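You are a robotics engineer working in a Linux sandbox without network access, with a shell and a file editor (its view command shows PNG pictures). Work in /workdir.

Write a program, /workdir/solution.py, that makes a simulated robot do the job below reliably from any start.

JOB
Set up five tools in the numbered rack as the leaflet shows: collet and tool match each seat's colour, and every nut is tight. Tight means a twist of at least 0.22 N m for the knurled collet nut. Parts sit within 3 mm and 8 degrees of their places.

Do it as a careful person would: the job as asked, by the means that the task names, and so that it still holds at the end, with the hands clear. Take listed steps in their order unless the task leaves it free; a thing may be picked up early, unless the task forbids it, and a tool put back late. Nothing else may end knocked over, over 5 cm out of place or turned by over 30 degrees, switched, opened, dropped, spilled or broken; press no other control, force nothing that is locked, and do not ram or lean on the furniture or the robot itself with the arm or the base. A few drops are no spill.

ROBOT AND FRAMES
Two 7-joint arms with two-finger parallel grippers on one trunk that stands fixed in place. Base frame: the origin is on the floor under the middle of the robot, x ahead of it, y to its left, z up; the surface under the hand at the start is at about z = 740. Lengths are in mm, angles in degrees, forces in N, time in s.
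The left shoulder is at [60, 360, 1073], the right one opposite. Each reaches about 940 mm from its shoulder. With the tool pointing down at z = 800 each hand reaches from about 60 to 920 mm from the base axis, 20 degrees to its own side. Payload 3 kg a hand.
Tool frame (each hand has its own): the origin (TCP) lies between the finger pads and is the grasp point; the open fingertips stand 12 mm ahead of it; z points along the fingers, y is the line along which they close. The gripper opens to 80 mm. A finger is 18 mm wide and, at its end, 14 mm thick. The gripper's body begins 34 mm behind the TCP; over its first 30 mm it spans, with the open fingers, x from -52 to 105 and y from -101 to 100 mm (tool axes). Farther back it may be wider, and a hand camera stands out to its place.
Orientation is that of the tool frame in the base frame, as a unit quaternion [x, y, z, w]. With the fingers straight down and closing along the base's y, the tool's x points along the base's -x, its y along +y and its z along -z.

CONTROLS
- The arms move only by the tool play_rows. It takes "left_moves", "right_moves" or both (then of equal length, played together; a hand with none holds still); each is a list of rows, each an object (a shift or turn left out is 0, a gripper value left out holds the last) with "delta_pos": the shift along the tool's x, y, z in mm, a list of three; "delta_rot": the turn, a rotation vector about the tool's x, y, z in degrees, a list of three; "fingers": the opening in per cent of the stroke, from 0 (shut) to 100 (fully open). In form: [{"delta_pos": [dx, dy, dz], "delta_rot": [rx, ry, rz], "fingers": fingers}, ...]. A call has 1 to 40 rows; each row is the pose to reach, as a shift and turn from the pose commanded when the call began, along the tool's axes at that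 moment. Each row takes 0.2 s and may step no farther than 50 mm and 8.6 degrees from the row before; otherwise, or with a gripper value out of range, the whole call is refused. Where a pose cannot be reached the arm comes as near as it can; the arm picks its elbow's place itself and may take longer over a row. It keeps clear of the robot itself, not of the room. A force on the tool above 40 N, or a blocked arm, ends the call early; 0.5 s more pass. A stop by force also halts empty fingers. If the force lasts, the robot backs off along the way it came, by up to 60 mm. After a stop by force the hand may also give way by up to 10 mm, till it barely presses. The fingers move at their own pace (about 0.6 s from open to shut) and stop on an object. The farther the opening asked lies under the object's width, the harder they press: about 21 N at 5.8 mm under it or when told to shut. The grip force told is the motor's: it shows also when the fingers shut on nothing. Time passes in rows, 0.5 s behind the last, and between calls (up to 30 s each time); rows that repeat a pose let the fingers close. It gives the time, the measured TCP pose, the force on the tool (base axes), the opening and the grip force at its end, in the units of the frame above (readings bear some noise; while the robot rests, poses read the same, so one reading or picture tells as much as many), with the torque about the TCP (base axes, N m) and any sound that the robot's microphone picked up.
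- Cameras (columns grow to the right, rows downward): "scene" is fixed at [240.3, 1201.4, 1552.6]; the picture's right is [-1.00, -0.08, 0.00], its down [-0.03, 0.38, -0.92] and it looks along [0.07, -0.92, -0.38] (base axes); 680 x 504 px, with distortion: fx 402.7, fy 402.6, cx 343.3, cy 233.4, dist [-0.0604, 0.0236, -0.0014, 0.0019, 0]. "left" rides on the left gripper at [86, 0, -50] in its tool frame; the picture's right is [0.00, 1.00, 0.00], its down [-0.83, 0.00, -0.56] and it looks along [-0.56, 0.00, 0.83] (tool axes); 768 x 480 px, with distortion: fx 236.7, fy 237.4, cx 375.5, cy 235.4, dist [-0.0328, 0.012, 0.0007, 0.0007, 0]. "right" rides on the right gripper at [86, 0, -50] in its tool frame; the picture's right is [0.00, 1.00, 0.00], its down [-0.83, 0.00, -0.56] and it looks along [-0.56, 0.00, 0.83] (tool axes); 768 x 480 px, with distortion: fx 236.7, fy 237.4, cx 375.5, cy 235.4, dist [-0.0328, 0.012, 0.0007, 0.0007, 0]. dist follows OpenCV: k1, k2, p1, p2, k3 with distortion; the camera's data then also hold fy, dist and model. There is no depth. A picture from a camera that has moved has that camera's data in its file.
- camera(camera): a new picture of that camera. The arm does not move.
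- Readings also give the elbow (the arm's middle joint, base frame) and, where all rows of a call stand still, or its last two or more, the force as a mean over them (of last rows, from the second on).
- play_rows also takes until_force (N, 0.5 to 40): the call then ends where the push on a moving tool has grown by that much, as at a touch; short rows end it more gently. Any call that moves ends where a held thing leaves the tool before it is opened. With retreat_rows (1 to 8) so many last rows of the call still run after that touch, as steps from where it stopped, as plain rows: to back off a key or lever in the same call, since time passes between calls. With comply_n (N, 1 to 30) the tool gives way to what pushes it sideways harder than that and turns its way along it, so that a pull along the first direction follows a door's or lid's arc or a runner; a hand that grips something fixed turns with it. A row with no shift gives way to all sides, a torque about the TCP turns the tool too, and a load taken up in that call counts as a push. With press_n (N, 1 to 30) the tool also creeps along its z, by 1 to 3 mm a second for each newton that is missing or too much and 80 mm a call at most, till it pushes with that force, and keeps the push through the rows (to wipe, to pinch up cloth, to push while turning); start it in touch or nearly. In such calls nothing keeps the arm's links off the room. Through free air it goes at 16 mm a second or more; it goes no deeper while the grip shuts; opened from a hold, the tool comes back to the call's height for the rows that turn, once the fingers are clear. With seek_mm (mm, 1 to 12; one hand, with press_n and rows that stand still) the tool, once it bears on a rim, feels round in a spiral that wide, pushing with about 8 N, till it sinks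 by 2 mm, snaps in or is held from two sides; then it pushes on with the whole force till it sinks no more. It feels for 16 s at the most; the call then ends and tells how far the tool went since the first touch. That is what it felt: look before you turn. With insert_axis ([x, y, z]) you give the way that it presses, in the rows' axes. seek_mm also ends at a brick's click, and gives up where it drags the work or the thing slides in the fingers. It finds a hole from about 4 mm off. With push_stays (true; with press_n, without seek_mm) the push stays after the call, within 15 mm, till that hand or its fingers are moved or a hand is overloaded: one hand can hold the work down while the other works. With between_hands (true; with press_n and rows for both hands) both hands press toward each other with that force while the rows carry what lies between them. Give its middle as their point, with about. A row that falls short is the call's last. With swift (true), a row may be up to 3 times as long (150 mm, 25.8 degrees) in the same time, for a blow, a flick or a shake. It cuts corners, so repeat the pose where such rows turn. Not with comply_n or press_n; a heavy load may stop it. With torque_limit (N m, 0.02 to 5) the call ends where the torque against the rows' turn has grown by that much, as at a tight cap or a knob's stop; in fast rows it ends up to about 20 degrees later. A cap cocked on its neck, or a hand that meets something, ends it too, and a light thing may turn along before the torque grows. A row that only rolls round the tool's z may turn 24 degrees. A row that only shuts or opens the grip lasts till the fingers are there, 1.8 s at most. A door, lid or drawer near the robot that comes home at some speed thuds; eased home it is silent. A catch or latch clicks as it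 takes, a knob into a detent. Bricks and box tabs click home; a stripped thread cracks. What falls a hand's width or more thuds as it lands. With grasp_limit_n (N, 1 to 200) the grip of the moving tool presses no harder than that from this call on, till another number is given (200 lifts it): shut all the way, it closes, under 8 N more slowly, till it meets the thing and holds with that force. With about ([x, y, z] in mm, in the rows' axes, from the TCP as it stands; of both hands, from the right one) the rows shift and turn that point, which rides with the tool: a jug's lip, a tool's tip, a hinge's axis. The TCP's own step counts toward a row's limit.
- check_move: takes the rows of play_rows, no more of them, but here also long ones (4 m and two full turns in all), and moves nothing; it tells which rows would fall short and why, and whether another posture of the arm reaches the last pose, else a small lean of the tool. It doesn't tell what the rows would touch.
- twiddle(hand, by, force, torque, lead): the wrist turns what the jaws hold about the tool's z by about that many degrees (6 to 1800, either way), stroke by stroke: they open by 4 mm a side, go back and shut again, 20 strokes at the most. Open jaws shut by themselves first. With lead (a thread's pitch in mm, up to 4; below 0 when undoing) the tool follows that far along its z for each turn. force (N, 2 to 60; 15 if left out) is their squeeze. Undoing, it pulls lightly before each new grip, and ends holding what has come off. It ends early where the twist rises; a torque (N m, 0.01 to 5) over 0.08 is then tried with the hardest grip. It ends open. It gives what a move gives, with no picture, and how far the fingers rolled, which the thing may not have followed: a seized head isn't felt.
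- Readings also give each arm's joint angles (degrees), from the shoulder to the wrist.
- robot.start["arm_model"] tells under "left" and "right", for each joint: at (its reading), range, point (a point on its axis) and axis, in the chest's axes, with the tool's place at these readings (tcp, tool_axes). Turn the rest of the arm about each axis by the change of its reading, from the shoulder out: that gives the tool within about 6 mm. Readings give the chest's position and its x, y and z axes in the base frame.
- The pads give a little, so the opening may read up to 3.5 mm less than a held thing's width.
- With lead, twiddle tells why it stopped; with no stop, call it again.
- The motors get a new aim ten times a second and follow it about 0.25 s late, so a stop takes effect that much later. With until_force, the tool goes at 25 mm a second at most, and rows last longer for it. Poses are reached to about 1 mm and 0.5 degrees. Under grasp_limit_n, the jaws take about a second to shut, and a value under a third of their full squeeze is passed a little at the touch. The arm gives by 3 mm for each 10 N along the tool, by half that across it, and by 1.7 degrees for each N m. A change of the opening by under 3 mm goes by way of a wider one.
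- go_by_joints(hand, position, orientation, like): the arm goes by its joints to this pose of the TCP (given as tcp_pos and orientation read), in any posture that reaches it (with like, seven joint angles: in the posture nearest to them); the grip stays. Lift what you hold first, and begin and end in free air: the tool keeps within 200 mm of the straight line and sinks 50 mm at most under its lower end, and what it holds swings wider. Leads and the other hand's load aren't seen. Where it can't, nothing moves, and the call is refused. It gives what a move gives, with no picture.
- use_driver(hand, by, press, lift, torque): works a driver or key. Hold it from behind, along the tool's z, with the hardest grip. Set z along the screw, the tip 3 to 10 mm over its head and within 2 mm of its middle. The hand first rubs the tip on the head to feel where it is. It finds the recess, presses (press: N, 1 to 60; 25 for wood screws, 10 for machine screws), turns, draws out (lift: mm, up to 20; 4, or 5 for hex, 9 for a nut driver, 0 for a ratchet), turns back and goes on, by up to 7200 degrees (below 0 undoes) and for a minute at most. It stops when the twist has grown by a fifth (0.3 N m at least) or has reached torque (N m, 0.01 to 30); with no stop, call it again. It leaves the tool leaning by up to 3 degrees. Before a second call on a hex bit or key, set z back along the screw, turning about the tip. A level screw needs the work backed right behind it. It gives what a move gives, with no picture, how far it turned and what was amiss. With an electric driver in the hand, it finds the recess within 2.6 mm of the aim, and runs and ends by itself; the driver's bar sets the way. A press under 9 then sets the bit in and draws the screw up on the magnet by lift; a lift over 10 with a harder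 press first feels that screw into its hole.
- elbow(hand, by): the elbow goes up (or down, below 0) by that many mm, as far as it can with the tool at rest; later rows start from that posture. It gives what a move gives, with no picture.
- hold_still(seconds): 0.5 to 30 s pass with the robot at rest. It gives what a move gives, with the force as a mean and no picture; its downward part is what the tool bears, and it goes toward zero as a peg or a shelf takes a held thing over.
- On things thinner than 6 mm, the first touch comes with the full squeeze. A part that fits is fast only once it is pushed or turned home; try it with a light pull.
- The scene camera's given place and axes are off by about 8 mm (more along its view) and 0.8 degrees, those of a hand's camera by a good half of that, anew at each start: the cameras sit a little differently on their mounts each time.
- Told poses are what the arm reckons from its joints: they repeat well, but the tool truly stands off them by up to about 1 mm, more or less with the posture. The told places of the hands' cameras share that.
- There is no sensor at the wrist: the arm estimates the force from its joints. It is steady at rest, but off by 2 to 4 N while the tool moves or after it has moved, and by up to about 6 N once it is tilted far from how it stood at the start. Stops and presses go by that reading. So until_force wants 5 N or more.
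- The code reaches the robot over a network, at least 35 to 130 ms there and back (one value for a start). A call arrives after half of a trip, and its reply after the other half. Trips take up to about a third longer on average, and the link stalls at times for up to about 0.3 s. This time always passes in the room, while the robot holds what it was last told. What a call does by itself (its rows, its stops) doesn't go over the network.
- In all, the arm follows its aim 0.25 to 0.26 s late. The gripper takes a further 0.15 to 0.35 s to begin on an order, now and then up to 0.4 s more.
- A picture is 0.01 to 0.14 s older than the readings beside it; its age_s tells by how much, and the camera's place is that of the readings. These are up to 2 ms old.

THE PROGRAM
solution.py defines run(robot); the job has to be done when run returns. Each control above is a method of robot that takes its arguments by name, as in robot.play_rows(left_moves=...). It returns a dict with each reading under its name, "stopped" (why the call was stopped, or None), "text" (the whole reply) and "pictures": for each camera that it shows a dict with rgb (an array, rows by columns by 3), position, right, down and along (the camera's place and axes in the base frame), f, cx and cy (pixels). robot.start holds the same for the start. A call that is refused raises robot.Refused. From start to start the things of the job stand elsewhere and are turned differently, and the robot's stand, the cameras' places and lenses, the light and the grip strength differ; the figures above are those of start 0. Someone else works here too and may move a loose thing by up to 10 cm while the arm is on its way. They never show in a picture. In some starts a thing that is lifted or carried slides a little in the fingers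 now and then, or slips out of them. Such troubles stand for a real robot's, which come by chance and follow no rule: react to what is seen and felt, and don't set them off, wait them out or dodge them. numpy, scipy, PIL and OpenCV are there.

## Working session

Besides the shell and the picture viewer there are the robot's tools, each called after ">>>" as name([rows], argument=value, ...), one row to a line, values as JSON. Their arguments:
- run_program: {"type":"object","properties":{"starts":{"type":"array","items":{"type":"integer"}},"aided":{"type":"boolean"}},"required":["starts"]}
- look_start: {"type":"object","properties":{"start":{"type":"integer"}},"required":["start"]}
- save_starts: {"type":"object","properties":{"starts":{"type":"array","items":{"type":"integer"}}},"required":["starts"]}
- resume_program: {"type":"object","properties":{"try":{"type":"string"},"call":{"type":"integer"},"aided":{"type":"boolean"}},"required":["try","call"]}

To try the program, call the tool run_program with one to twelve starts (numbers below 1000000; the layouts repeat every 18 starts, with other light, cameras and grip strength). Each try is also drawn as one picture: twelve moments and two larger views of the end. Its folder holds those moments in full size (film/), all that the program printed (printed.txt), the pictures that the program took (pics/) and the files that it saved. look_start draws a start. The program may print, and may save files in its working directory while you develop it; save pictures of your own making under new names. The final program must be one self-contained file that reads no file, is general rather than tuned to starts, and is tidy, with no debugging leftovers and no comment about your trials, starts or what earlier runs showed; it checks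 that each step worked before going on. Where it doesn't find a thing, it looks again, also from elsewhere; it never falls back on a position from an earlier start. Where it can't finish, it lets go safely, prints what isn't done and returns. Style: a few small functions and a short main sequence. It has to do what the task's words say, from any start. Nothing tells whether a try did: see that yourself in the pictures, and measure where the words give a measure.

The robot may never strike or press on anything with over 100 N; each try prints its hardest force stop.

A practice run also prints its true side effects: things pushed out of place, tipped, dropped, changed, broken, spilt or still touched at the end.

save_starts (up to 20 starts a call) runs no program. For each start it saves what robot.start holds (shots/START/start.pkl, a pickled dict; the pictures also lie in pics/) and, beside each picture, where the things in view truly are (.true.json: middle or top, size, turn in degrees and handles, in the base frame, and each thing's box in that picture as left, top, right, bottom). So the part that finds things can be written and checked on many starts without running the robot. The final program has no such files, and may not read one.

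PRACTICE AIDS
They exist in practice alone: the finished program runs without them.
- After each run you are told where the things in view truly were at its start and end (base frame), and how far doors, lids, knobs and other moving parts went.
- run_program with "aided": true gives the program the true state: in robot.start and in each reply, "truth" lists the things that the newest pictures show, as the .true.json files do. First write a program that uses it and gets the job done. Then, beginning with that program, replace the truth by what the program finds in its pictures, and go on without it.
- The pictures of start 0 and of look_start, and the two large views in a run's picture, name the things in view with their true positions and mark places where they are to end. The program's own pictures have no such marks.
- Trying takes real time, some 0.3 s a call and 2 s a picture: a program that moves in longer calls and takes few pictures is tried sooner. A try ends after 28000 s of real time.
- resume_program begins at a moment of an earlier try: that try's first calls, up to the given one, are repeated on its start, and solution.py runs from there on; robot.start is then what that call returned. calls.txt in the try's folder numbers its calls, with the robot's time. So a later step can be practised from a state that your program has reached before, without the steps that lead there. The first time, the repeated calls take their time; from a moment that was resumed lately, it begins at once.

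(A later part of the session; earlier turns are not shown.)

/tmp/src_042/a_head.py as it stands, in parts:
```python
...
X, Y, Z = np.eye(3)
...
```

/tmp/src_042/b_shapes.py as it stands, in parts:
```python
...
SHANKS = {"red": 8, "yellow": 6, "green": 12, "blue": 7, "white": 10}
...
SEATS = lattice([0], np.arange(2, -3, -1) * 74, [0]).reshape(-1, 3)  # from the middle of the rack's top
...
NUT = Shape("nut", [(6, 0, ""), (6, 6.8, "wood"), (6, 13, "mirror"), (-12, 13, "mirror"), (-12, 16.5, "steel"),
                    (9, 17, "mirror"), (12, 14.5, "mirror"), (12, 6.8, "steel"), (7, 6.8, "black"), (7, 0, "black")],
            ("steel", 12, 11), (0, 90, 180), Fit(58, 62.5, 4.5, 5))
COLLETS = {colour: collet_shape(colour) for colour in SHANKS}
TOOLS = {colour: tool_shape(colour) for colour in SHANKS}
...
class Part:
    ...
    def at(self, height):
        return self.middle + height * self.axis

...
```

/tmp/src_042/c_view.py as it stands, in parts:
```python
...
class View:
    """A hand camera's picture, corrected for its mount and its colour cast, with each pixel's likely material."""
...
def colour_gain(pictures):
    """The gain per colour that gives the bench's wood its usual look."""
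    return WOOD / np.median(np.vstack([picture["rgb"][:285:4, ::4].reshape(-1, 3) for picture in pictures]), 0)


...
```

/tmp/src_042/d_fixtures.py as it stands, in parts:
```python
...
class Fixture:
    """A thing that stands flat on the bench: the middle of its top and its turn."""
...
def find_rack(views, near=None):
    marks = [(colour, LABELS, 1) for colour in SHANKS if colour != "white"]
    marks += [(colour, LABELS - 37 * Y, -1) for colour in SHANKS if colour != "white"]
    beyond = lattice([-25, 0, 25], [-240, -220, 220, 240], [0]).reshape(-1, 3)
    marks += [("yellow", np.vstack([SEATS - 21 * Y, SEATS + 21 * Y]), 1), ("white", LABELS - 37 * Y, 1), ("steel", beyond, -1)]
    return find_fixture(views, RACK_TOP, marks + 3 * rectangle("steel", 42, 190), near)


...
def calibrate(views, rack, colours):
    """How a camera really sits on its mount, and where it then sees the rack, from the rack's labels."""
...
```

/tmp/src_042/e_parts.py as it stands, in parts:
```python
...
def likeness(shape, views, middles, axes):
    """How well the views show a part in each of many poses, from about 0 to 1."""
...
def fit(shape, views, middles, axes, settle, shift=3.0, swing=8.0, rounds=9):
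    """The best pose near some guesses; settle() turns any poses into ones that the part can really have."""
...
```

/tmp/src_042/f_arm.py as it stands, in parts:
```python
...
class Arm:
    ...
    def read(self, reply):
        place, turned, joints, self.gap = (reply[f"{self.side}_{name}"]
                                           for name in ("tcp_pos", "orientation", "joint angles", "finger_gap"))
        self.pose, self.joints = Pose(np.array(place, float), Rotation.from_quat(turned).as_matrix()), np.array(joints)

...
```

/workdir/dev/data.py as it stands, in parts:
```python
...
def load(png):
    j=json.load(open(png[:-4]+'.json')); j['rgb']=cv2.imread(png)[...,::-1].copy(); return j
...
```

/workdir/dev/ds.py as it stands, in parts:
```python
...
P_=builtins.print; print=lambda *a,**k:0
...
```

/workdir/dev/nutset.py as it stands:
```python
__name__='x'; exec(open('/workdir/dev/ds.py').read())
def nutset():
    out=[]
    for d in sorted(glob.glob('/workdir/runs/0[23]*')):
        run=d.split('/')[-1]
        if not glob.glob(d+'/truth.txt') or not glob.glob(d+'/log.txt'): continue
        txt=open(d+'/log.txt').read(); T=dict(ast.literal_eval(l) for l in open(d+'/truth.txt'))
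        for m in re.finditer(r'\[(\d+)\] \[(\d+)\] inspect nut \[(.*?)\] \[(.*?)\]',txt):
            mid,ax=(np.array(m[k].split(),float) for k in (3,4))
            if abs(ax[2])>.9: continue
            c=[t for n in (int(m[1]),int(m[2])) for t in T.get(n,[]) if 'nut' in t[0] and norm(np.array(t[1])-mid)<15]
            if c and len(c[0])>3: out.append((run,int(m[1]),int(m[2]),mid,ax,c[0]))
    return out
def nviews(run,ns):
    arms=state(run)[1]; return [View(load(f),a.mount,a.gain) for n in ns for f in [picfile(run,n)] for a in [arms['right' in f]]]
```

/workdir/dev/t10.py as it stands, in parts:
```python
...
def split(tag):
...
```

View /workdir/v/a.png

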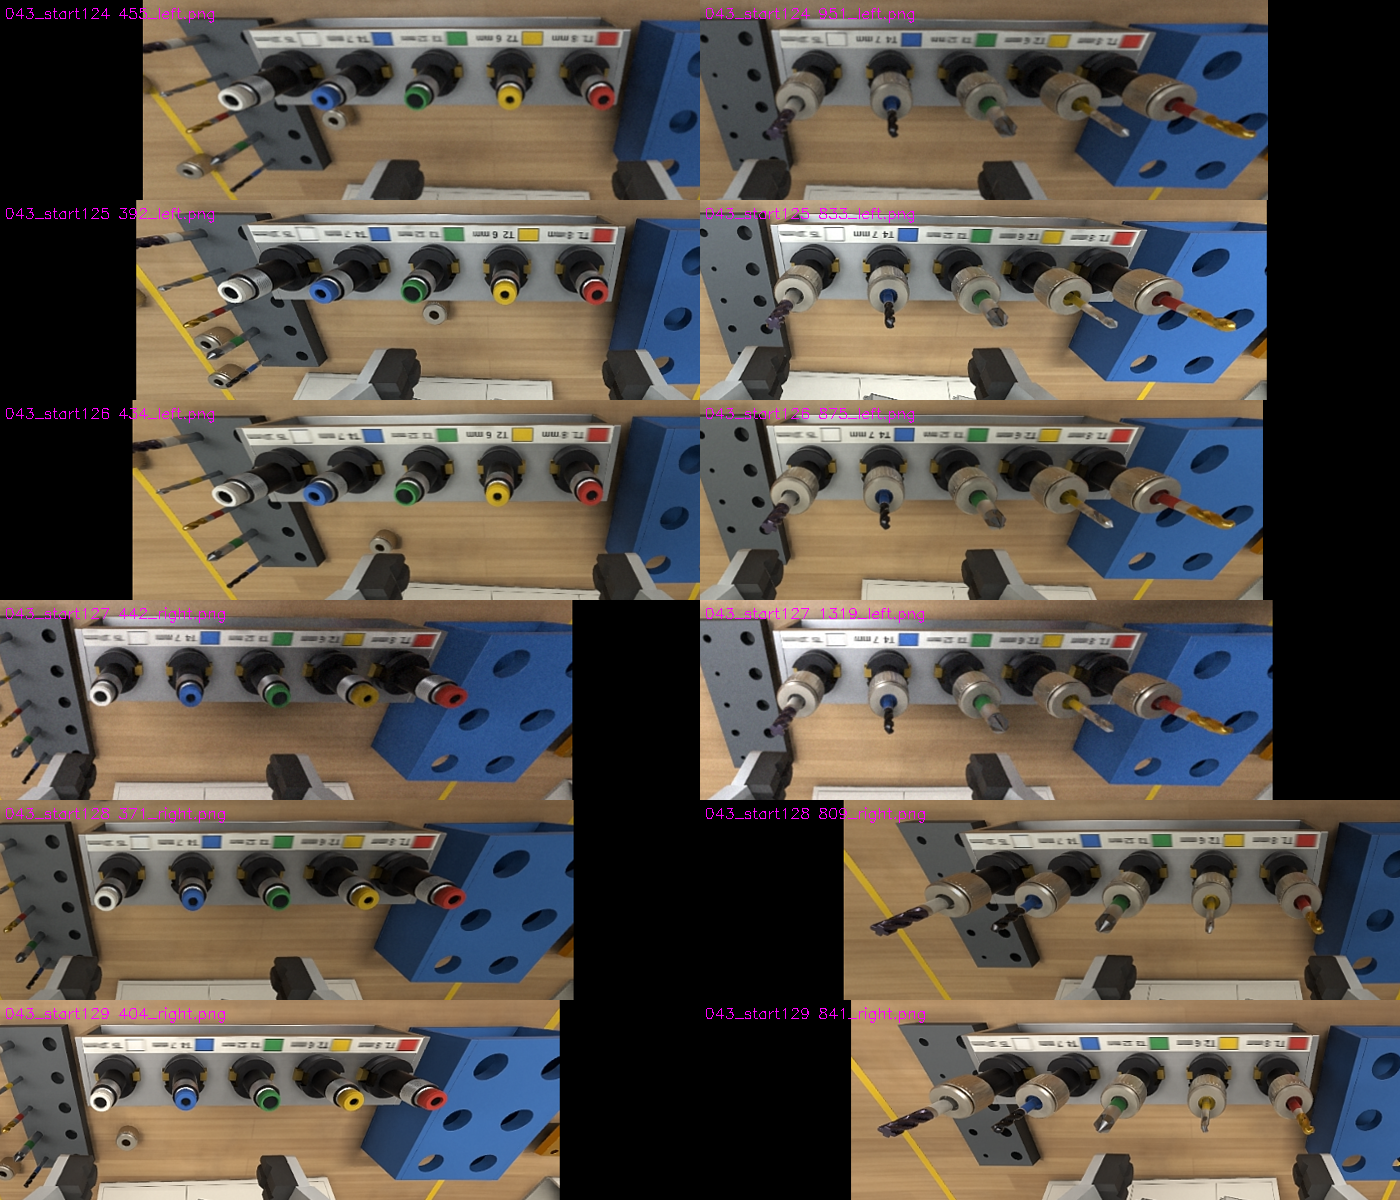

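View /workdir/runs/043_start127/film.png

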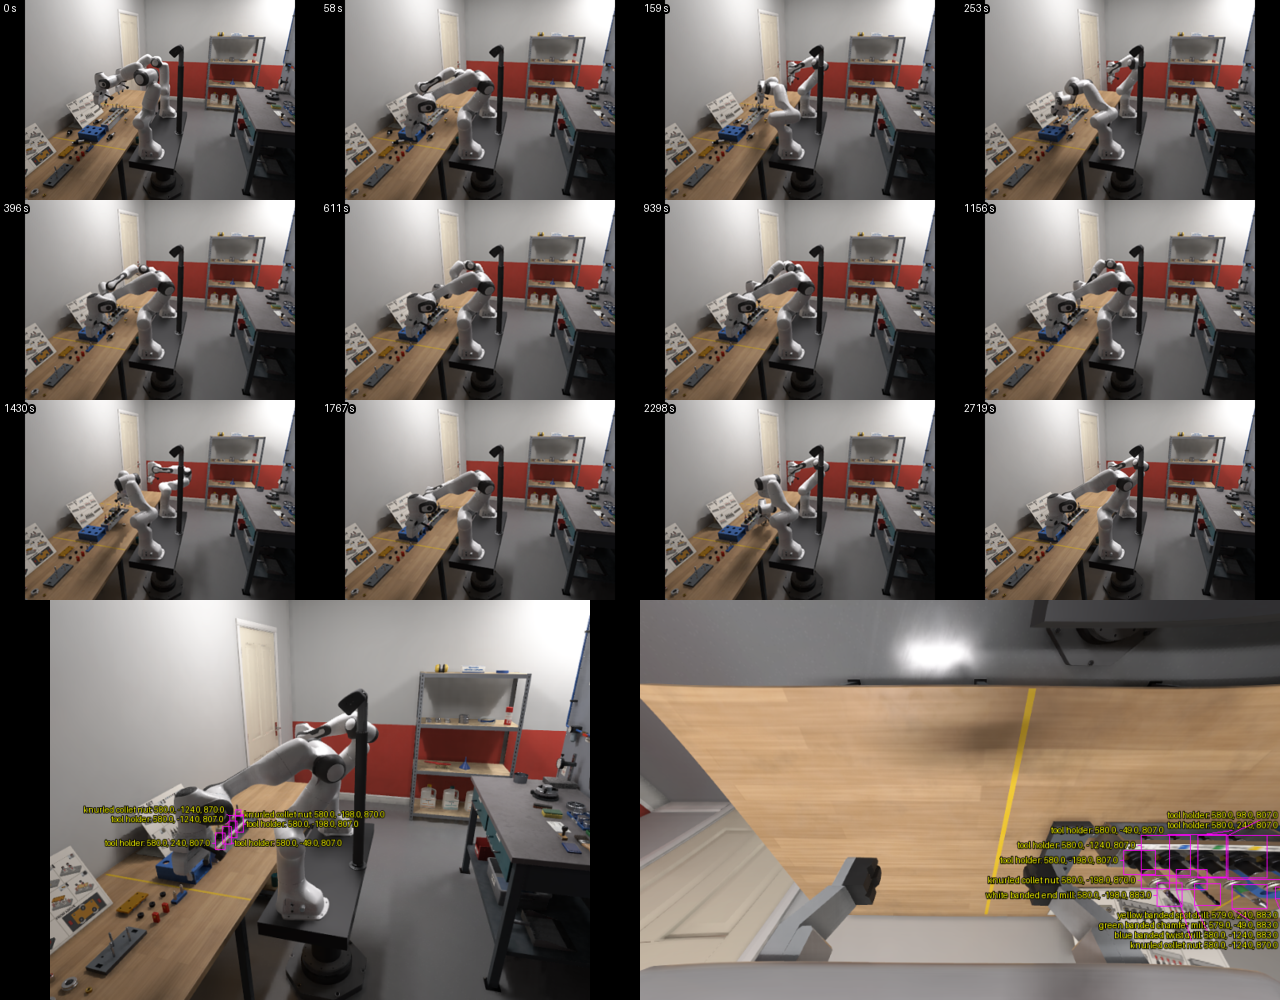

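```bash
cd /workdir; grep -n camera runs/043_start124/calls.txt | tail -3; tail -2 runs/043_start124/calls.txt; for r in runs/04[23]*; do echo $r $(grep camera $r/calls.txt | tail -1) / $(tail -1 $r/calls.txt); done; grep -h -B7 -A5 "stroke.*force" runs/040_*/log.txt | cut -c1-220 | head -80
```

```text
825:825 1781.2 s camera
887:887 1913.9 s camera
889:889 1916.0 s camera
1394 2603.2 s play_rows
1395 2604.5 s play_rows
runs/042_start118 785 1662.5 s camera / 787 1668.3 s play_rows
runs/042_start119 738 1566.0 s camera / 740 1572.2 s play_rows
runs/042_start120 776 1681.9 s camera / 778 1687.8 s play_rows
runs/042_start121 810 1744.8 s camera / 812 1750.5 s play_rows
runs/042_start122 807 1714.5 s camera / 809 1720.3 s play_rows
runs/042_start123 811 1717.4 s camera / 813 1723.6 s play_rows
runs/043_start124 889 1916.0 s camera / 1395 2604.5 s play_rows
runs/043_start125 773 1628.4 s camera / 775 1634.7 s play_rows
runs/043_start126 814 1788.6 s camera / 816 1794.2 s play_rows
runs/043_start127 1246 2712.1 s camera / 1248 2719.3 s play_rows
runs/043_start128 750 1582.6 s camera / 752 1588.5 s play_rows
runs/043_start129 782 1704.0 s camera / 784 1709.9 s play_rows
take nut right width 33+11 gap 32.9 lean 0 skew 0.00 cost 1.1 off [-0.16  0.42  0.1 ] z [ 0.  0. -1.] q [ 20.   34.8 -12.6 120.9  17.6  25.9  83.8]
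insert nut nudge [0. 0. 0.] off [ 0.19 -0.28  0.4 ] gap 32.9 q [  15.2   51.5   40.7   79.8  -35.5   61.6 -167.7]
stroke gap 32.2 turned 280/12 off [-0.32 -0.2  -1.2 ] 
stroke gap 32.5 turned 280/12 off [-0.32  0.   -1.  ] 
stroke gap 32.2 turned 280/12 off [-0.42  0.1  -0.9 ] 
stroke gap 32.5 turned 275T/12 off [-0.02 -0.1   0.1 ] 
  !! [658] play_rows {'stopped': 'stopped in row 9 (left hand): the force on the tool passed its limit at 40 N (the readings'}
stroke gap 31.5 turned 161/23 off [-0.72  0.5   1.3 ] stopped in row 9 (left hand): the force on the tool passed its limit at 40 N (the readings are from after the stop); the commanded pose is now the measured one
stroke gap 31.8 turned 280/23 off [ 0.18 -0.5   1.1 ] 
stroke gap 32.2 turned 9T/3 off [ 0.18  1.2  -0.5 ] 
stroke gap 32.5 turned 28T/3 off [-0.52  0.5  -0.8 ] 
  !! [677] play_rows {'stopped': 'stopped in row 37 (left hand): the force on the tool changed by as much as was asked; the '}
top [ 0.08  0.3  -0.2 ]
--
insert nut nudge [0. 0. 0.] off [-0.14  0.5   0.  ] gap 32.9 q [ -36.2   21.2   43.5  124.6  -17.3   51.  -161.3]
stroke gap 32.2 turned 280/12 off [-0.19  0.5  -1.1 ] 
stroke gap 33.2 turned 280/12 off [-0.09  0.   -1.2 ] 
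stroke gap 32.5 turned 280/12 off [-0.29 -0.8  -1.2 ] 
stroke gap 32.2 turned 260T/12 off [ 0.01  0.2  -0.2 ] 
stroke gap 32.2 turned 279/23 off [-0.19  0.    1.4 ] 
  !! [793] play_rows {'stopped': 'stopped in row 11 (left hand): the force on the tool passed its limit at 40 N (the reading'}
stroke gap 31.8 turned 189/23 off [-1.39  0.5   1.4 ] stopped in row 11 (left hand): the force on the tool passed its limit at 40 N (the readings are from after the stop); the commanded pose is now the measured one
stroke gap 32.5 turned 13T/3 off [ 0.21 -0.1  -0.1 ] 
stroke gap 32.9 turned 2T/3 off [-0.79  0.1  -0.4 ] 
  !! [807] play_rows {'stopped': 'stopped in row 37 (left hand): the force on the tool changed by as much as was asked; the '}
top [ 0.41  0.2  -0.3 ]
All five tools are set up and their nuts are tight.
--
insert nut nudge [0. 0. 0.] off [-0.23  0.38  0.  ] gap 32.6 q [20.5 34.4 13.5 97.6 -9.7 49.1 58.1]
stroke gap 32.3 turned 251T/12 off [ 1.6  -0.89  0.4 ] 
stroke gap 32.3 turned 280/12 off [-0.6  -0.19 -0.4 ] 
stroke gap 32.6 turned 280/12 off [-0.4  -0.19 -1.4 ] 
stroke gap 32.6 turned 70T/12 off [-0.8   0.61 -0.4 ] 
stroke gap 32.0 turned 234T/12 off [ 0.2   0.31 -0.5 ] 
  !! [612] play_rows {'stopped': 'stopped in row 6 (right hand): the force on the tool passed its limit at 40 N (the reading'}
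stroke gap 32.0 turned 81/23 off [-0.   -0.29 -0.4 ] stopped in row 6 (right hand): the force on the tool passed its limit at 40 N (the readings are from after the stop); the commanded pose is now the measured one
stroke gap 32.6 turned 279/23 off [-0.3   0.41 -0.2 ] 
stroke gap 32.6 turned 1T/3 off [-0.6   0.41  0.9 ] 
stroke gap 32.0 turned 7T/3 off [-0.7   0.21 -0.1 ] 
  !! [631] play_rows {'stopped': 'stopped in row 37 (right hand): the force on the tool changed by as much as was asked; the'}
top [0.6  0.31 0.5 ]
--
insert nut nudge [0. 0. 0.] off [0.17 0.25 0.1 ] gap 32.3 q [ 43.7  59.2   5.   54.9 -10.3  57.3  30.7]
stroke gap 32.3 turned 280/12 off [-0.29 -0.43 -1.1 ] 
stroke gap 33.0 turned 280/12 off [-0.59  0.17 -1.1 ] 
stroke gap 32.3 turned 280/12 off [-0.59  0.57 -1.7 ] 
stroke gap 32.0 turned 262T/12 off [-0.09  0.27 -0.6 ] 
stroke gap 31.7 turned 280/23 off [-0.19 -0.43  1.6 ] 
  !! [785] play_rows {'stopped': 'stopped in row 8 (left hand): the force on the tool passed its limit at 40 N (the readings'}
stroke gap 31.4 turned 124/23 off [ 0.01 -0.73  1.4 ] stopped in row 8 (left hand): the force on the tool passed its limit at 40 N (the readings are from after the stop); the commanded pose is now the measured one
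stroke gap 32.7 turned 0T/3 off [-0.39 -1.03 -0.5 ] 
stroke gap 32.3 turned 2T/3 off [-0.39  0.77  0.5 ] 
  !! [799] play_rows {'stopped': 'stopped in row 37 (left hand): the force on the tool changed by as much as was asked; the '}
top [-0.29  0.27  0.1 ]
```

```bash
cd /workdir; cat dev/ds.py | head -40; cat dev/data.py | head -40
```

```text
exec(open('/workdir/dev/lib.py').read())
import builtins, ast
P_=builtins.print; print=lambda *a,**k:0
NUTS={72:[(373,138,180),(322,243,90),(393,243,180),(351,300,0),(393,333,0)],73:[(89,183,90),(354,129,180),(275,324,0)],
 74:[(377,132,0),(416,130,90),(130,307,180),(365,306,0),(368,346,0)],75:[(223,216,0),(342,158,180),(303,294,90),(355,314,0)],
 76:[(259,101,0),(282,87,90),(327,88,0),(309,181,90),(328,218,90)],77:[(315,127,90),(305,173,0),(347,178,0),(447,146,180),(267,306,180)]}
def states(run): return sorted(int(f.split('state')[-1][:-4]) for f in glob.glob(f'/workdir/runs/{run}/state*.pkl'))
def shape_of(name):
    n=name.split(); return HOLDER if 'holder' in n else NUT if 'nut' in n else None if n[0] not in SHANKS else COLLETS[n[0]] if 'collet' in n else TOOLS[n[0]]
def items():
    """run, state, first call, last call, shape name, [(x, y, tilt)]"""
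    out=[]
    for s in NUTS:
        run=f'030_start{s}'; ns=states(run); ry=state(run)[2].rack.top[1]
        T={t[0]:t for l in open(f'/workdir/runs/{run}/truth.txt') for n,ts in [ast.literal_eval(l)] if n>ns[1] for t in ts}
        for a,b in zip(ns[1:],ns[2:]):
            out.append((run,ns[0],a+1,b,'nut',[(860-1.2*r,ry+250-1.2*c,t) for c,r,t in NUTS[s]]))
            for t in T.values():
                sh=shape_of(t[0])
                if sh not in(None,HOLDER,NUT) and t[2]>20: out.append((run,ns[0],a+1,b,sh.name,[(*t[1][:2],t[2])]))
    for d in sorted(glob.glob('/workdir/runs/027_*')):
        run=d.split('/')[-1]; txt=open(d+'/log.txt').read(); done={}
        for m in re.finditer(r'   TRUTH (.*)',txt):
            pre=txt[:m.start()]; h=re.findall(r'== fit_(\w+) (\w+) call (\d+)',pre)[-1]; name=h[0] if h[0] in('nut','holder') else h[1]+' '+h[0]
            seg=pre[max(pre.rfind('TRUTH'),pre.rfind('== fit'),pre.rfind('take '),pre.rfind('inspect ')):]; cs=[int(c) for c in re.findall(r'(?<!! )\[(\d+)\] ',seg)]
            if len(cs)<4: continue
            cs=cs[-14:] if len(cs)>=14 else cs[-4:]
            tr=[(*t[0][:2],t[1]) for t in ast.literal_eval(m[1])]; key=(name,str(tr),len(cs))
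            if name=='nut': tr+=[(*p.middle[:2],0) for p in state(run)[2].loose if p.shape is NUT]
            if key not in done: out.append((run,int(h[2]),cs[0],cs[-1],name,tr)); done[key]=1
    for a,b in((688,715),(718,745),(788,815),(872,899)): out.append(('028_start67',678,a,b,'nut',[(777,91,90)]))
    for a,b in((422,428),(430,457),(460,488)): out.append(('028_start57',417,a,b,'white tool',[(561,-162,90)]))
    for a,b in((498,504),(545,573),(683,710)): out.append(('028_start57',538,a,b,'white tool',[(553,-163,90)]))
    for a,b in((800,828),(842,870)): out.append(('028_start54',790,a,b,'nut',[(498,-16,0)]))
    return out
if __name__=='__main__':
    it=items(); pickle.dump(it,open('/workdir/dev/items.pkl','wb')); import collections
    P_(len(it),collections.Counter((i[0][:3],i[4].split()[-1],i[3]-i[2]>12) for i in it))
import glob,json,cv2,pickle,numpy as np
def load(png):
    j=json.load(open(png[:-4]+'.json')); j['rgb']=cv2.imread(png)[...,::-1].copy(); return j
def old_survey(s):
    d=glob.glob(f'/workdir/runs/01[67]_start{s}')[0]
    return {side:[load(p) for p in sorted(glob.glob(f'{d}/pics/*_{side}.png'))] for side in('left','right')}
def truth(s):
    th={}
    for c in ['scene','right','left']:
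        for t in json.load(open(f'/workdir/shots/{s%18}/pics/000_{c}.true.json'))['things']: th[(t['name'],tuple(t['centre']))]=t
    return list(th.values())
def save(n,im):
    if im.dtype!=np.uint8: im=np.clip(im*255.,0,255).astype(np.uint8)
    cv2.imwrite('/workdir/v/'+n+'.png',im[...,::-1] if im.ndim==3 else im)
def grid(ims,cols):
    ims=list(ims)+[np.zeros_like(ims[0])]*(-len(ims)%cols)
    return np.vstack([np.hstack(ims[i:i+cols]) for i in range(0,len(ims),cols)])
def picfile(run,n):
    cams=[int(l.split()[0]) for l in open(f'/workdir/runs/{run}/calls.txt') if l.strip().endswith('camera')]
    if glob.glob(f'/workdir/runs/{run}/truth.txt'): cams=[int(l[1:l.index(',')]) for l in open(f'/workdir/runs/{run}/truth.txt')]
    fs=sorted((f for f in glob.glob(f'/workdir/runs/{run}/pics/*.png') if '/000_' not in f),key=lambda f:int(f.split('/')[-1].split('_')[0]))
    return fs[cams.index(int(n))-len(cams)]
```

```bash
cd /workdir; for d in $(ls -d runs/0* | cut -c6-8 | sort -u); do n=$(cat runs/${d}_*/log.txt 2>/dev/null | grep -c "stroke"); [ $n -gt 0 ] && echo $d $n $(cat runs/${d}_*/log.txt | grep -c "passed its limit") "$(cat runs/${d}_*/log.txt | grep -m1 stroke | cut -c1-200)"; done; ls dev
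```

```text
020 8 0 stroke gap 32.2 turned -18 off [ 0.09  0.79 -0.5 ] right hand out of reach, approached as far as the arm can
021 10 0 stroke gap 32.2 turned 280 off [ 0.05 -0.14 -0.3 ]  q [  8.2  14.9   8.8 129.2  -3.1  35.6  91. ]
025 69 0 stroke gap 32.3 turned 280 off [-0.39  0.03 -0.9 ]  q [ 54.2  18.8 -36.5 128.3  17.8  37.7  87.6]
026 101 0 stroke gap 33.1 turned 280 off [ 0.37 -0.69 -0.4 ]  q [ 24.3  15.2  -7.  128.5   2.8  36.3  89.1]
027 215 110 stroke gap 32.8 turned 280 off [-0.49  0.34 -0.4 ]  q [ 51.7  18.3 -34.1 128.1  15.9  37.8  87.7]
028 160 1 stroke gap 32.9 turned 280 off [ 0.55 -0.76 -1.  ]  q [ 55.2  29.4 -22.  108.3  15.6  45.1  85.4]
031 5 0 stroke gap 32.7 turned 280 off [-0.23 -0.06 -1.1 ]  q [ -21.7   16.1   33.3  131.2  -15.4   35.7 -174.3]
032 132 0 stroke gap 33.0 turned 280 off [ 0.26 -0.27 -0.9 ]  q [  34.7   38.8    1.3   89.2   -1.5   52.4 -164.5]
033 541 1 stroke gap 32.3 turned 279 off [-0.13 -0.19 -1.1 ]  q [  61.9   40.1  -24.9   91.6   20.    53.  -168.3]
034 12 0 stroke gap 33.0 turned 280 off [-0.07 -0.14 -1.4 ]  q [ 79.5  32.9 -58.7 122.6  40.1  46.3  81.3]
035 3 0 stroke gap 33.2 turned 280 off [-0.17 -0.04 -1.4 ]  q [ 80.1  33.9 -59.4 122.5  41.2  46.7  80.7]
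036 7 0 [159] stroke gap 32.3 turned 280 off [-0.42 -0.15 -0.2 ]  q [ 69.7  26.2 -48.1 123.5  29.9  42.4  83.5]
037 6 0 [138] stroke gap 32.1 turned 280 off [ 1.03 -0.55 -0.1 ]  q [ 47.7  24.9 -17.4 114.6  10.5  42.   86.3]
040 236 8 stroke gap 32.5 turned 280/12 off [-0.24  0.   -0.4 ] 
__pycache__
ba.py
base0.py
cal
cal_test.py
data.py
drops.py
ds.py
e1.py
e10.py
e11.py
e12.py
e2.py
e3.py
e4.py
e5.py
e6.py
e7.py
e8.py
e9.py
fix0_left.npy
fix0_right.npy
items.pkl
kin0.py
lib.py
nutset.pkl
nutset.py
scatter.py
t1.py
t10.py
t11.py
t12.py
t13.py
t14.py
t15.py
t16.py
t17.py
t18.py
t19.py
t2.py
t20.py
t3.py
t4.py
t5.py
t6.py
t7.py
t8.py
t9.py
t_cal.py
t_det.py
t_det2.py
t_fp.py
t_hold.py
t_mem.py
t_ov.py
t_ov2.py
t_plan.py
t_rel.py
vis0.py
wrap.py
x1.py
x2.py
x3.py
x4.py
```

```bash
cd /workdir; cat dev/lib.py; cat > /tmp/rv.py <<'EOF'
exec(open('/workdir/dev/nutset.py').read())
import json
arg=sys.argv[1]
run,x,y=arg.split(','); mid=np.array([float(x),float(y),812])
allf=[f for f in sorted(glob.glob(f'/workdir/runs/{run}/pics/*[tT].png'),key=lambda f:int(f.split('/')[-1].split('_')[0])) if '/000_' not in f]
fs=[f for f in allf if (lambda p: abs(p[0]-mid[0]+90)<5 and abs(abs(p[1]-mid[1])-80)<6 and p[2]>1035)(json.load(open(f[:-4]+'.json'))['position'])][-6:]
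cal={};racks=[]
for side in ('left','right'):
    pics=[load(f) for f in allf if side in f.split('/')[-1]][:11]; gain=colour_gain(pics[:7]); own=[View(p,np.zeros(6),gain) for p in pics]
    m,rack=calibrate(own,find_rack(own[-4:],Fixture(mid,0))[1],list(SHANKS)); cal[side]=(m,gain); racks.append(rack)
rack=Fixture(np.mean([r.top for r in racks],0),np.mean([r.yaw for r in racks]))
V=[View(load(f),*cal['left' if 'left' in f.split('/')[-1] else 'right']) for f in fs]
def sc(shapes,vs): return np.array([likeness(shapes[c],vs,(s+shapes[c].fit.home*Z)[None],Z[None])[0] for c,s in zip(SHANKS,rack.at(SEATS))])
N=dict.fromkeys(SHANKS,NUT)
P_(run,'collets',sc(COLLETS,V[:2]),'tools',sc(TOOLS,V[2:4]),'nuts',sc(N,V[4:]),'| absent tools',sc(TOOLS,V[:2]).max().round(2),'nuts',sc(N,V[2:4]).max().round(2))
EOF
nproc; echo 042_start118,580,50 042_start119,580,0 042_start120,580,-50 042_start121,580,100 042_start122,580,50 042_start123,630,0 043_start124,580,150 043_start125,630,0 043_start126,630,150 043_start127,580,-50 043_start128,580,-50 043_start129,580,-50 | tr ' ' '\n' | xargs -P4 -n1 python /tmp/rv.py | sort
```

```text
import glob,sys,time
sys.path.insert(0,'/workdir/dev')
from data import *
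for _f in sorted(glob.glob('/workdir/src/*.py')): exec(compile(open(_f).read(),_f,'exec'))
np.set_printoptions(suppress=True,precision=2,linewidth=200)
def cal(s): return pickle.load(open(f'/workdir/dev/cal/{s}.pkl','rb'))
def sviews(s):
    S=old_survey(s); c=cal(s); return [View(p,*c[side][:2]) for side in S for p in S[side]]
def tpart(t):
    n=t['name'].split(); sh=HOLDER if 'holder' in n else NUT if 'nut' in n else COLLETS[n[0]] if 'collet' in n else TOOLS[n[0]]
    return Part(sh,np.array(t['centre']),turn(Z,t['yaw'])@turn(Y,t['tilt'])@Z)
def overlay(v,p,size=240,mm=None,dots=True):
    mm=mm or norm(p.shape.cloud).max()*1.6; c=v.pixels(p.middle); r=np.abs(v.pixels(p.middle+mm*v.axes.T[:2])-c).max(); k=size/2/r
    im=cv2.warpAffine(np.float32(v.picture["rgb"])/255,np.array([[k,0,size/2-k*c[0]],[0,k,size/2-k*c[1]]]),(size,size),flags=cv2.INTER_CUBIC); im=np.uint8(np.clip(im,0,1)**.8*255)
    s=v.eye-p.middle; e=p.shape.sketches[2][int(round(np.degrees(np.arccos(np.clip(unit(s)@p.axis,-1,1)))/6))]
    if dots:
      for u in (v.pixels(p.middle+e@frames(p.axis,s))-c)*k+size/2: cv2.circle(im,(int(round(u[0])),int(round(u[1]))),1,(0,255,255),-1)
    cv2.putText(im,f'{likeness(p.shape,[v],p.middle[None],p.axis[None])[0]:.2f}',(2,14),0,.5,(255,0,255),1); return im
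import re
class Up(pickle.Unpickler):
    def persistent_load(s,i): return None if i=='R' else globals()[i[1:]] if i[0]=='C' else next(x for x in SHAPES if x.name==i[1:])
def state(run,n=None):
    r=state0(run,n)
    for a in r[1]: a.balks=getattr(a,'balks',[])
    return r
def state0(run,n=None):
    fs=sorted(glob.glob(f'/workdir/runs/{run}/state*.pkl'),key=lambda f:int(f.split('state')[-1][:-4])); return Up(open(fs[0] if n is None else f'/workdir/runs/{run}/state{n}.pkl','rb')).load()
def armat(run,n,gap):
    f=picfile(run,n); pic=load(f); arm=state(run)[1]['right' in f]; s0=load(f'/workdir/runs/{run}/pics/000_{arm.side}.png')
    C=np.array([pic[a] for a in('right','down','along')]).T; C0=np.array([s0[a] for a in('right','down','along')]).T; T=arm.chain.tool
    R=C@C0.T@T.axes; arm.pose=Pose(pic['position']-R@((s0['position']-T.place)@T.axes),R); arm.gap=gap; pic["gripper"]=[arm.pose.at(p) for p in (np.array([[20,0,-30]]),*fingers(gap))]; arm.picture=lambda:pic; return arm
def holds(run,kind):
    f=f'/workdir/runs/{run}/'; txt=open(f+'log.txt' if glob.glob(f+'log.txt') else f+'printed.txt').read()
    for m in re.finditer(r'hold (\w+ ?\w*?) \d.*gap ([\d.]+) .*tilt (\d+)',txt):
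        if kind in m[1]: yield re.findall(r'(?<!! )\[(\d+)\] ',txt[:m.start()])[-1],next(s for s in SHAPES if s.name==m[1]),float(m[2]),int(m[3])
def LEAN(h): return np.degrees(np.arctan2(h.axis[0], -h.axis[2]))
def TRUE(*a): return ''
def rviews(run,upto=None,first=0):
    _,arms,bench,_=state(run); upto=upto or min(int(f.split('state')[-1][:-4]) for f in glob.glob(f'/workdir/runs/{run}/state*.pkl'))
    cams=[n for l in open(f'/workdir/runs/{run}/calls.txt') if l.strip().endswith('camera') and first<=(n:=int(l.split()[0]))<=upto]
    if glob.glob(f'/workdir/runs/{run}/truth.txt'): cams=[n for l in open(f'/workdir/runs/{run}/truth.txt') if first<=(n:=int(l[1:l.index(',')]))<=upto]
    return [View(load(f),a.mount,a.gain) for n in cams for f in [picfile(run,n)] for a in [arms['right' in f]]],arms,bench
2
042_start118 collets [0.9  0.92 0.86 0.84 0.81] tools [0.59 0.6  0.64 0.61 0.49] nuts [0.51 0.46 0.49 0.57 0.5 ] | absent tools 0.46 nuts 0.39
042_start119 collets [0.9  0.91 0.78 0.78 0.72] tools [0.57 0.57 0.57 0.56 0.43] nuts [0.48 0.42 0.42 0.52 0.44] | absent tools 0.46 nuts 0.37
042_start120 collets [0.92 0.93 0.86 0.85 0.85] tools [0.6  0.6  0.65 0.67 0.56] nuts [0.61 0.59 0.59 0.64 0.57] | absent tools 0.44 nuts 0.39
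042_start121 collets [0.88 0.9  0.84 0.85 0.81] tools [0.57 0.55 0.56 0.62 0.42] nuts [0.5  0.45 0.49 0.55 0.46] | absent tools 0.41 nuts 0.38
042_start122 collets [0.83 0.91 0.84 0.83 0.73] tools [0.61 0.55 0.6  0.62 0.43] nuts [0.49 0.45 0.46 0.56 0.48] | absent tools 0.45 nuts 0.38
042_start123 collets [0.9  0.89 0.83 0.83 0.8 ] tools [0.56 0.59 0.61 0.64 0.47] nuts [0.5  0.47 0.5  0.57 0.45] | absent tools 0.43 nuts 0.38
043_start124 collets [0.86 0.83 0.8  0.82 0.68] tools [0.55 0.56 0.56 0.63 0.41] nuts [0.43 0.37 0.4  0.47 0.36] | absent tools 0.47 nuts 0.37
043_start125 collets [0.85 0.9  0.81 0.86 0.83] tools [0.64 0.63 0.66 0.68 0.5 ] nuts [0.56 0.53 0.56 0.62 0.57] | absent tools 0.46 nuts 0.37
043_start126 collets [0.87 0.91 0.86 0.84 0.8 ] tools [0.58 0.52 0.64 0.65 0.46] nuts [0.48 0.46 0.47 0.55 0.44] | absent tools 0.43 nuts 0.38
043_start127 collets [0.86 0.87 0.81 0.78 0.74] tools [0.62 0.63 0.67 0.66 0.53] nuts [0.5  0.5  0.48 0.6  0.52] | absent tools 0.47 nuts 0.36
043_start128 collets [0.89 0.87 0.83 0.81 0.8 ] tools [0.58 0.59 0.7  0.68 0.61] nuts [0.6  0.56 0.53 0.56 0.53] | absent tools 0.47 nuts 0.37
043_start129 collets [0.91 0.93 0.88 0.85 0.86] tools [0.59 0.61 0.62 0.69 0.59] nuts [0.62 0.58 0.59 0.63 0.56] | absent tools 0.45 nuts 0.37
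```

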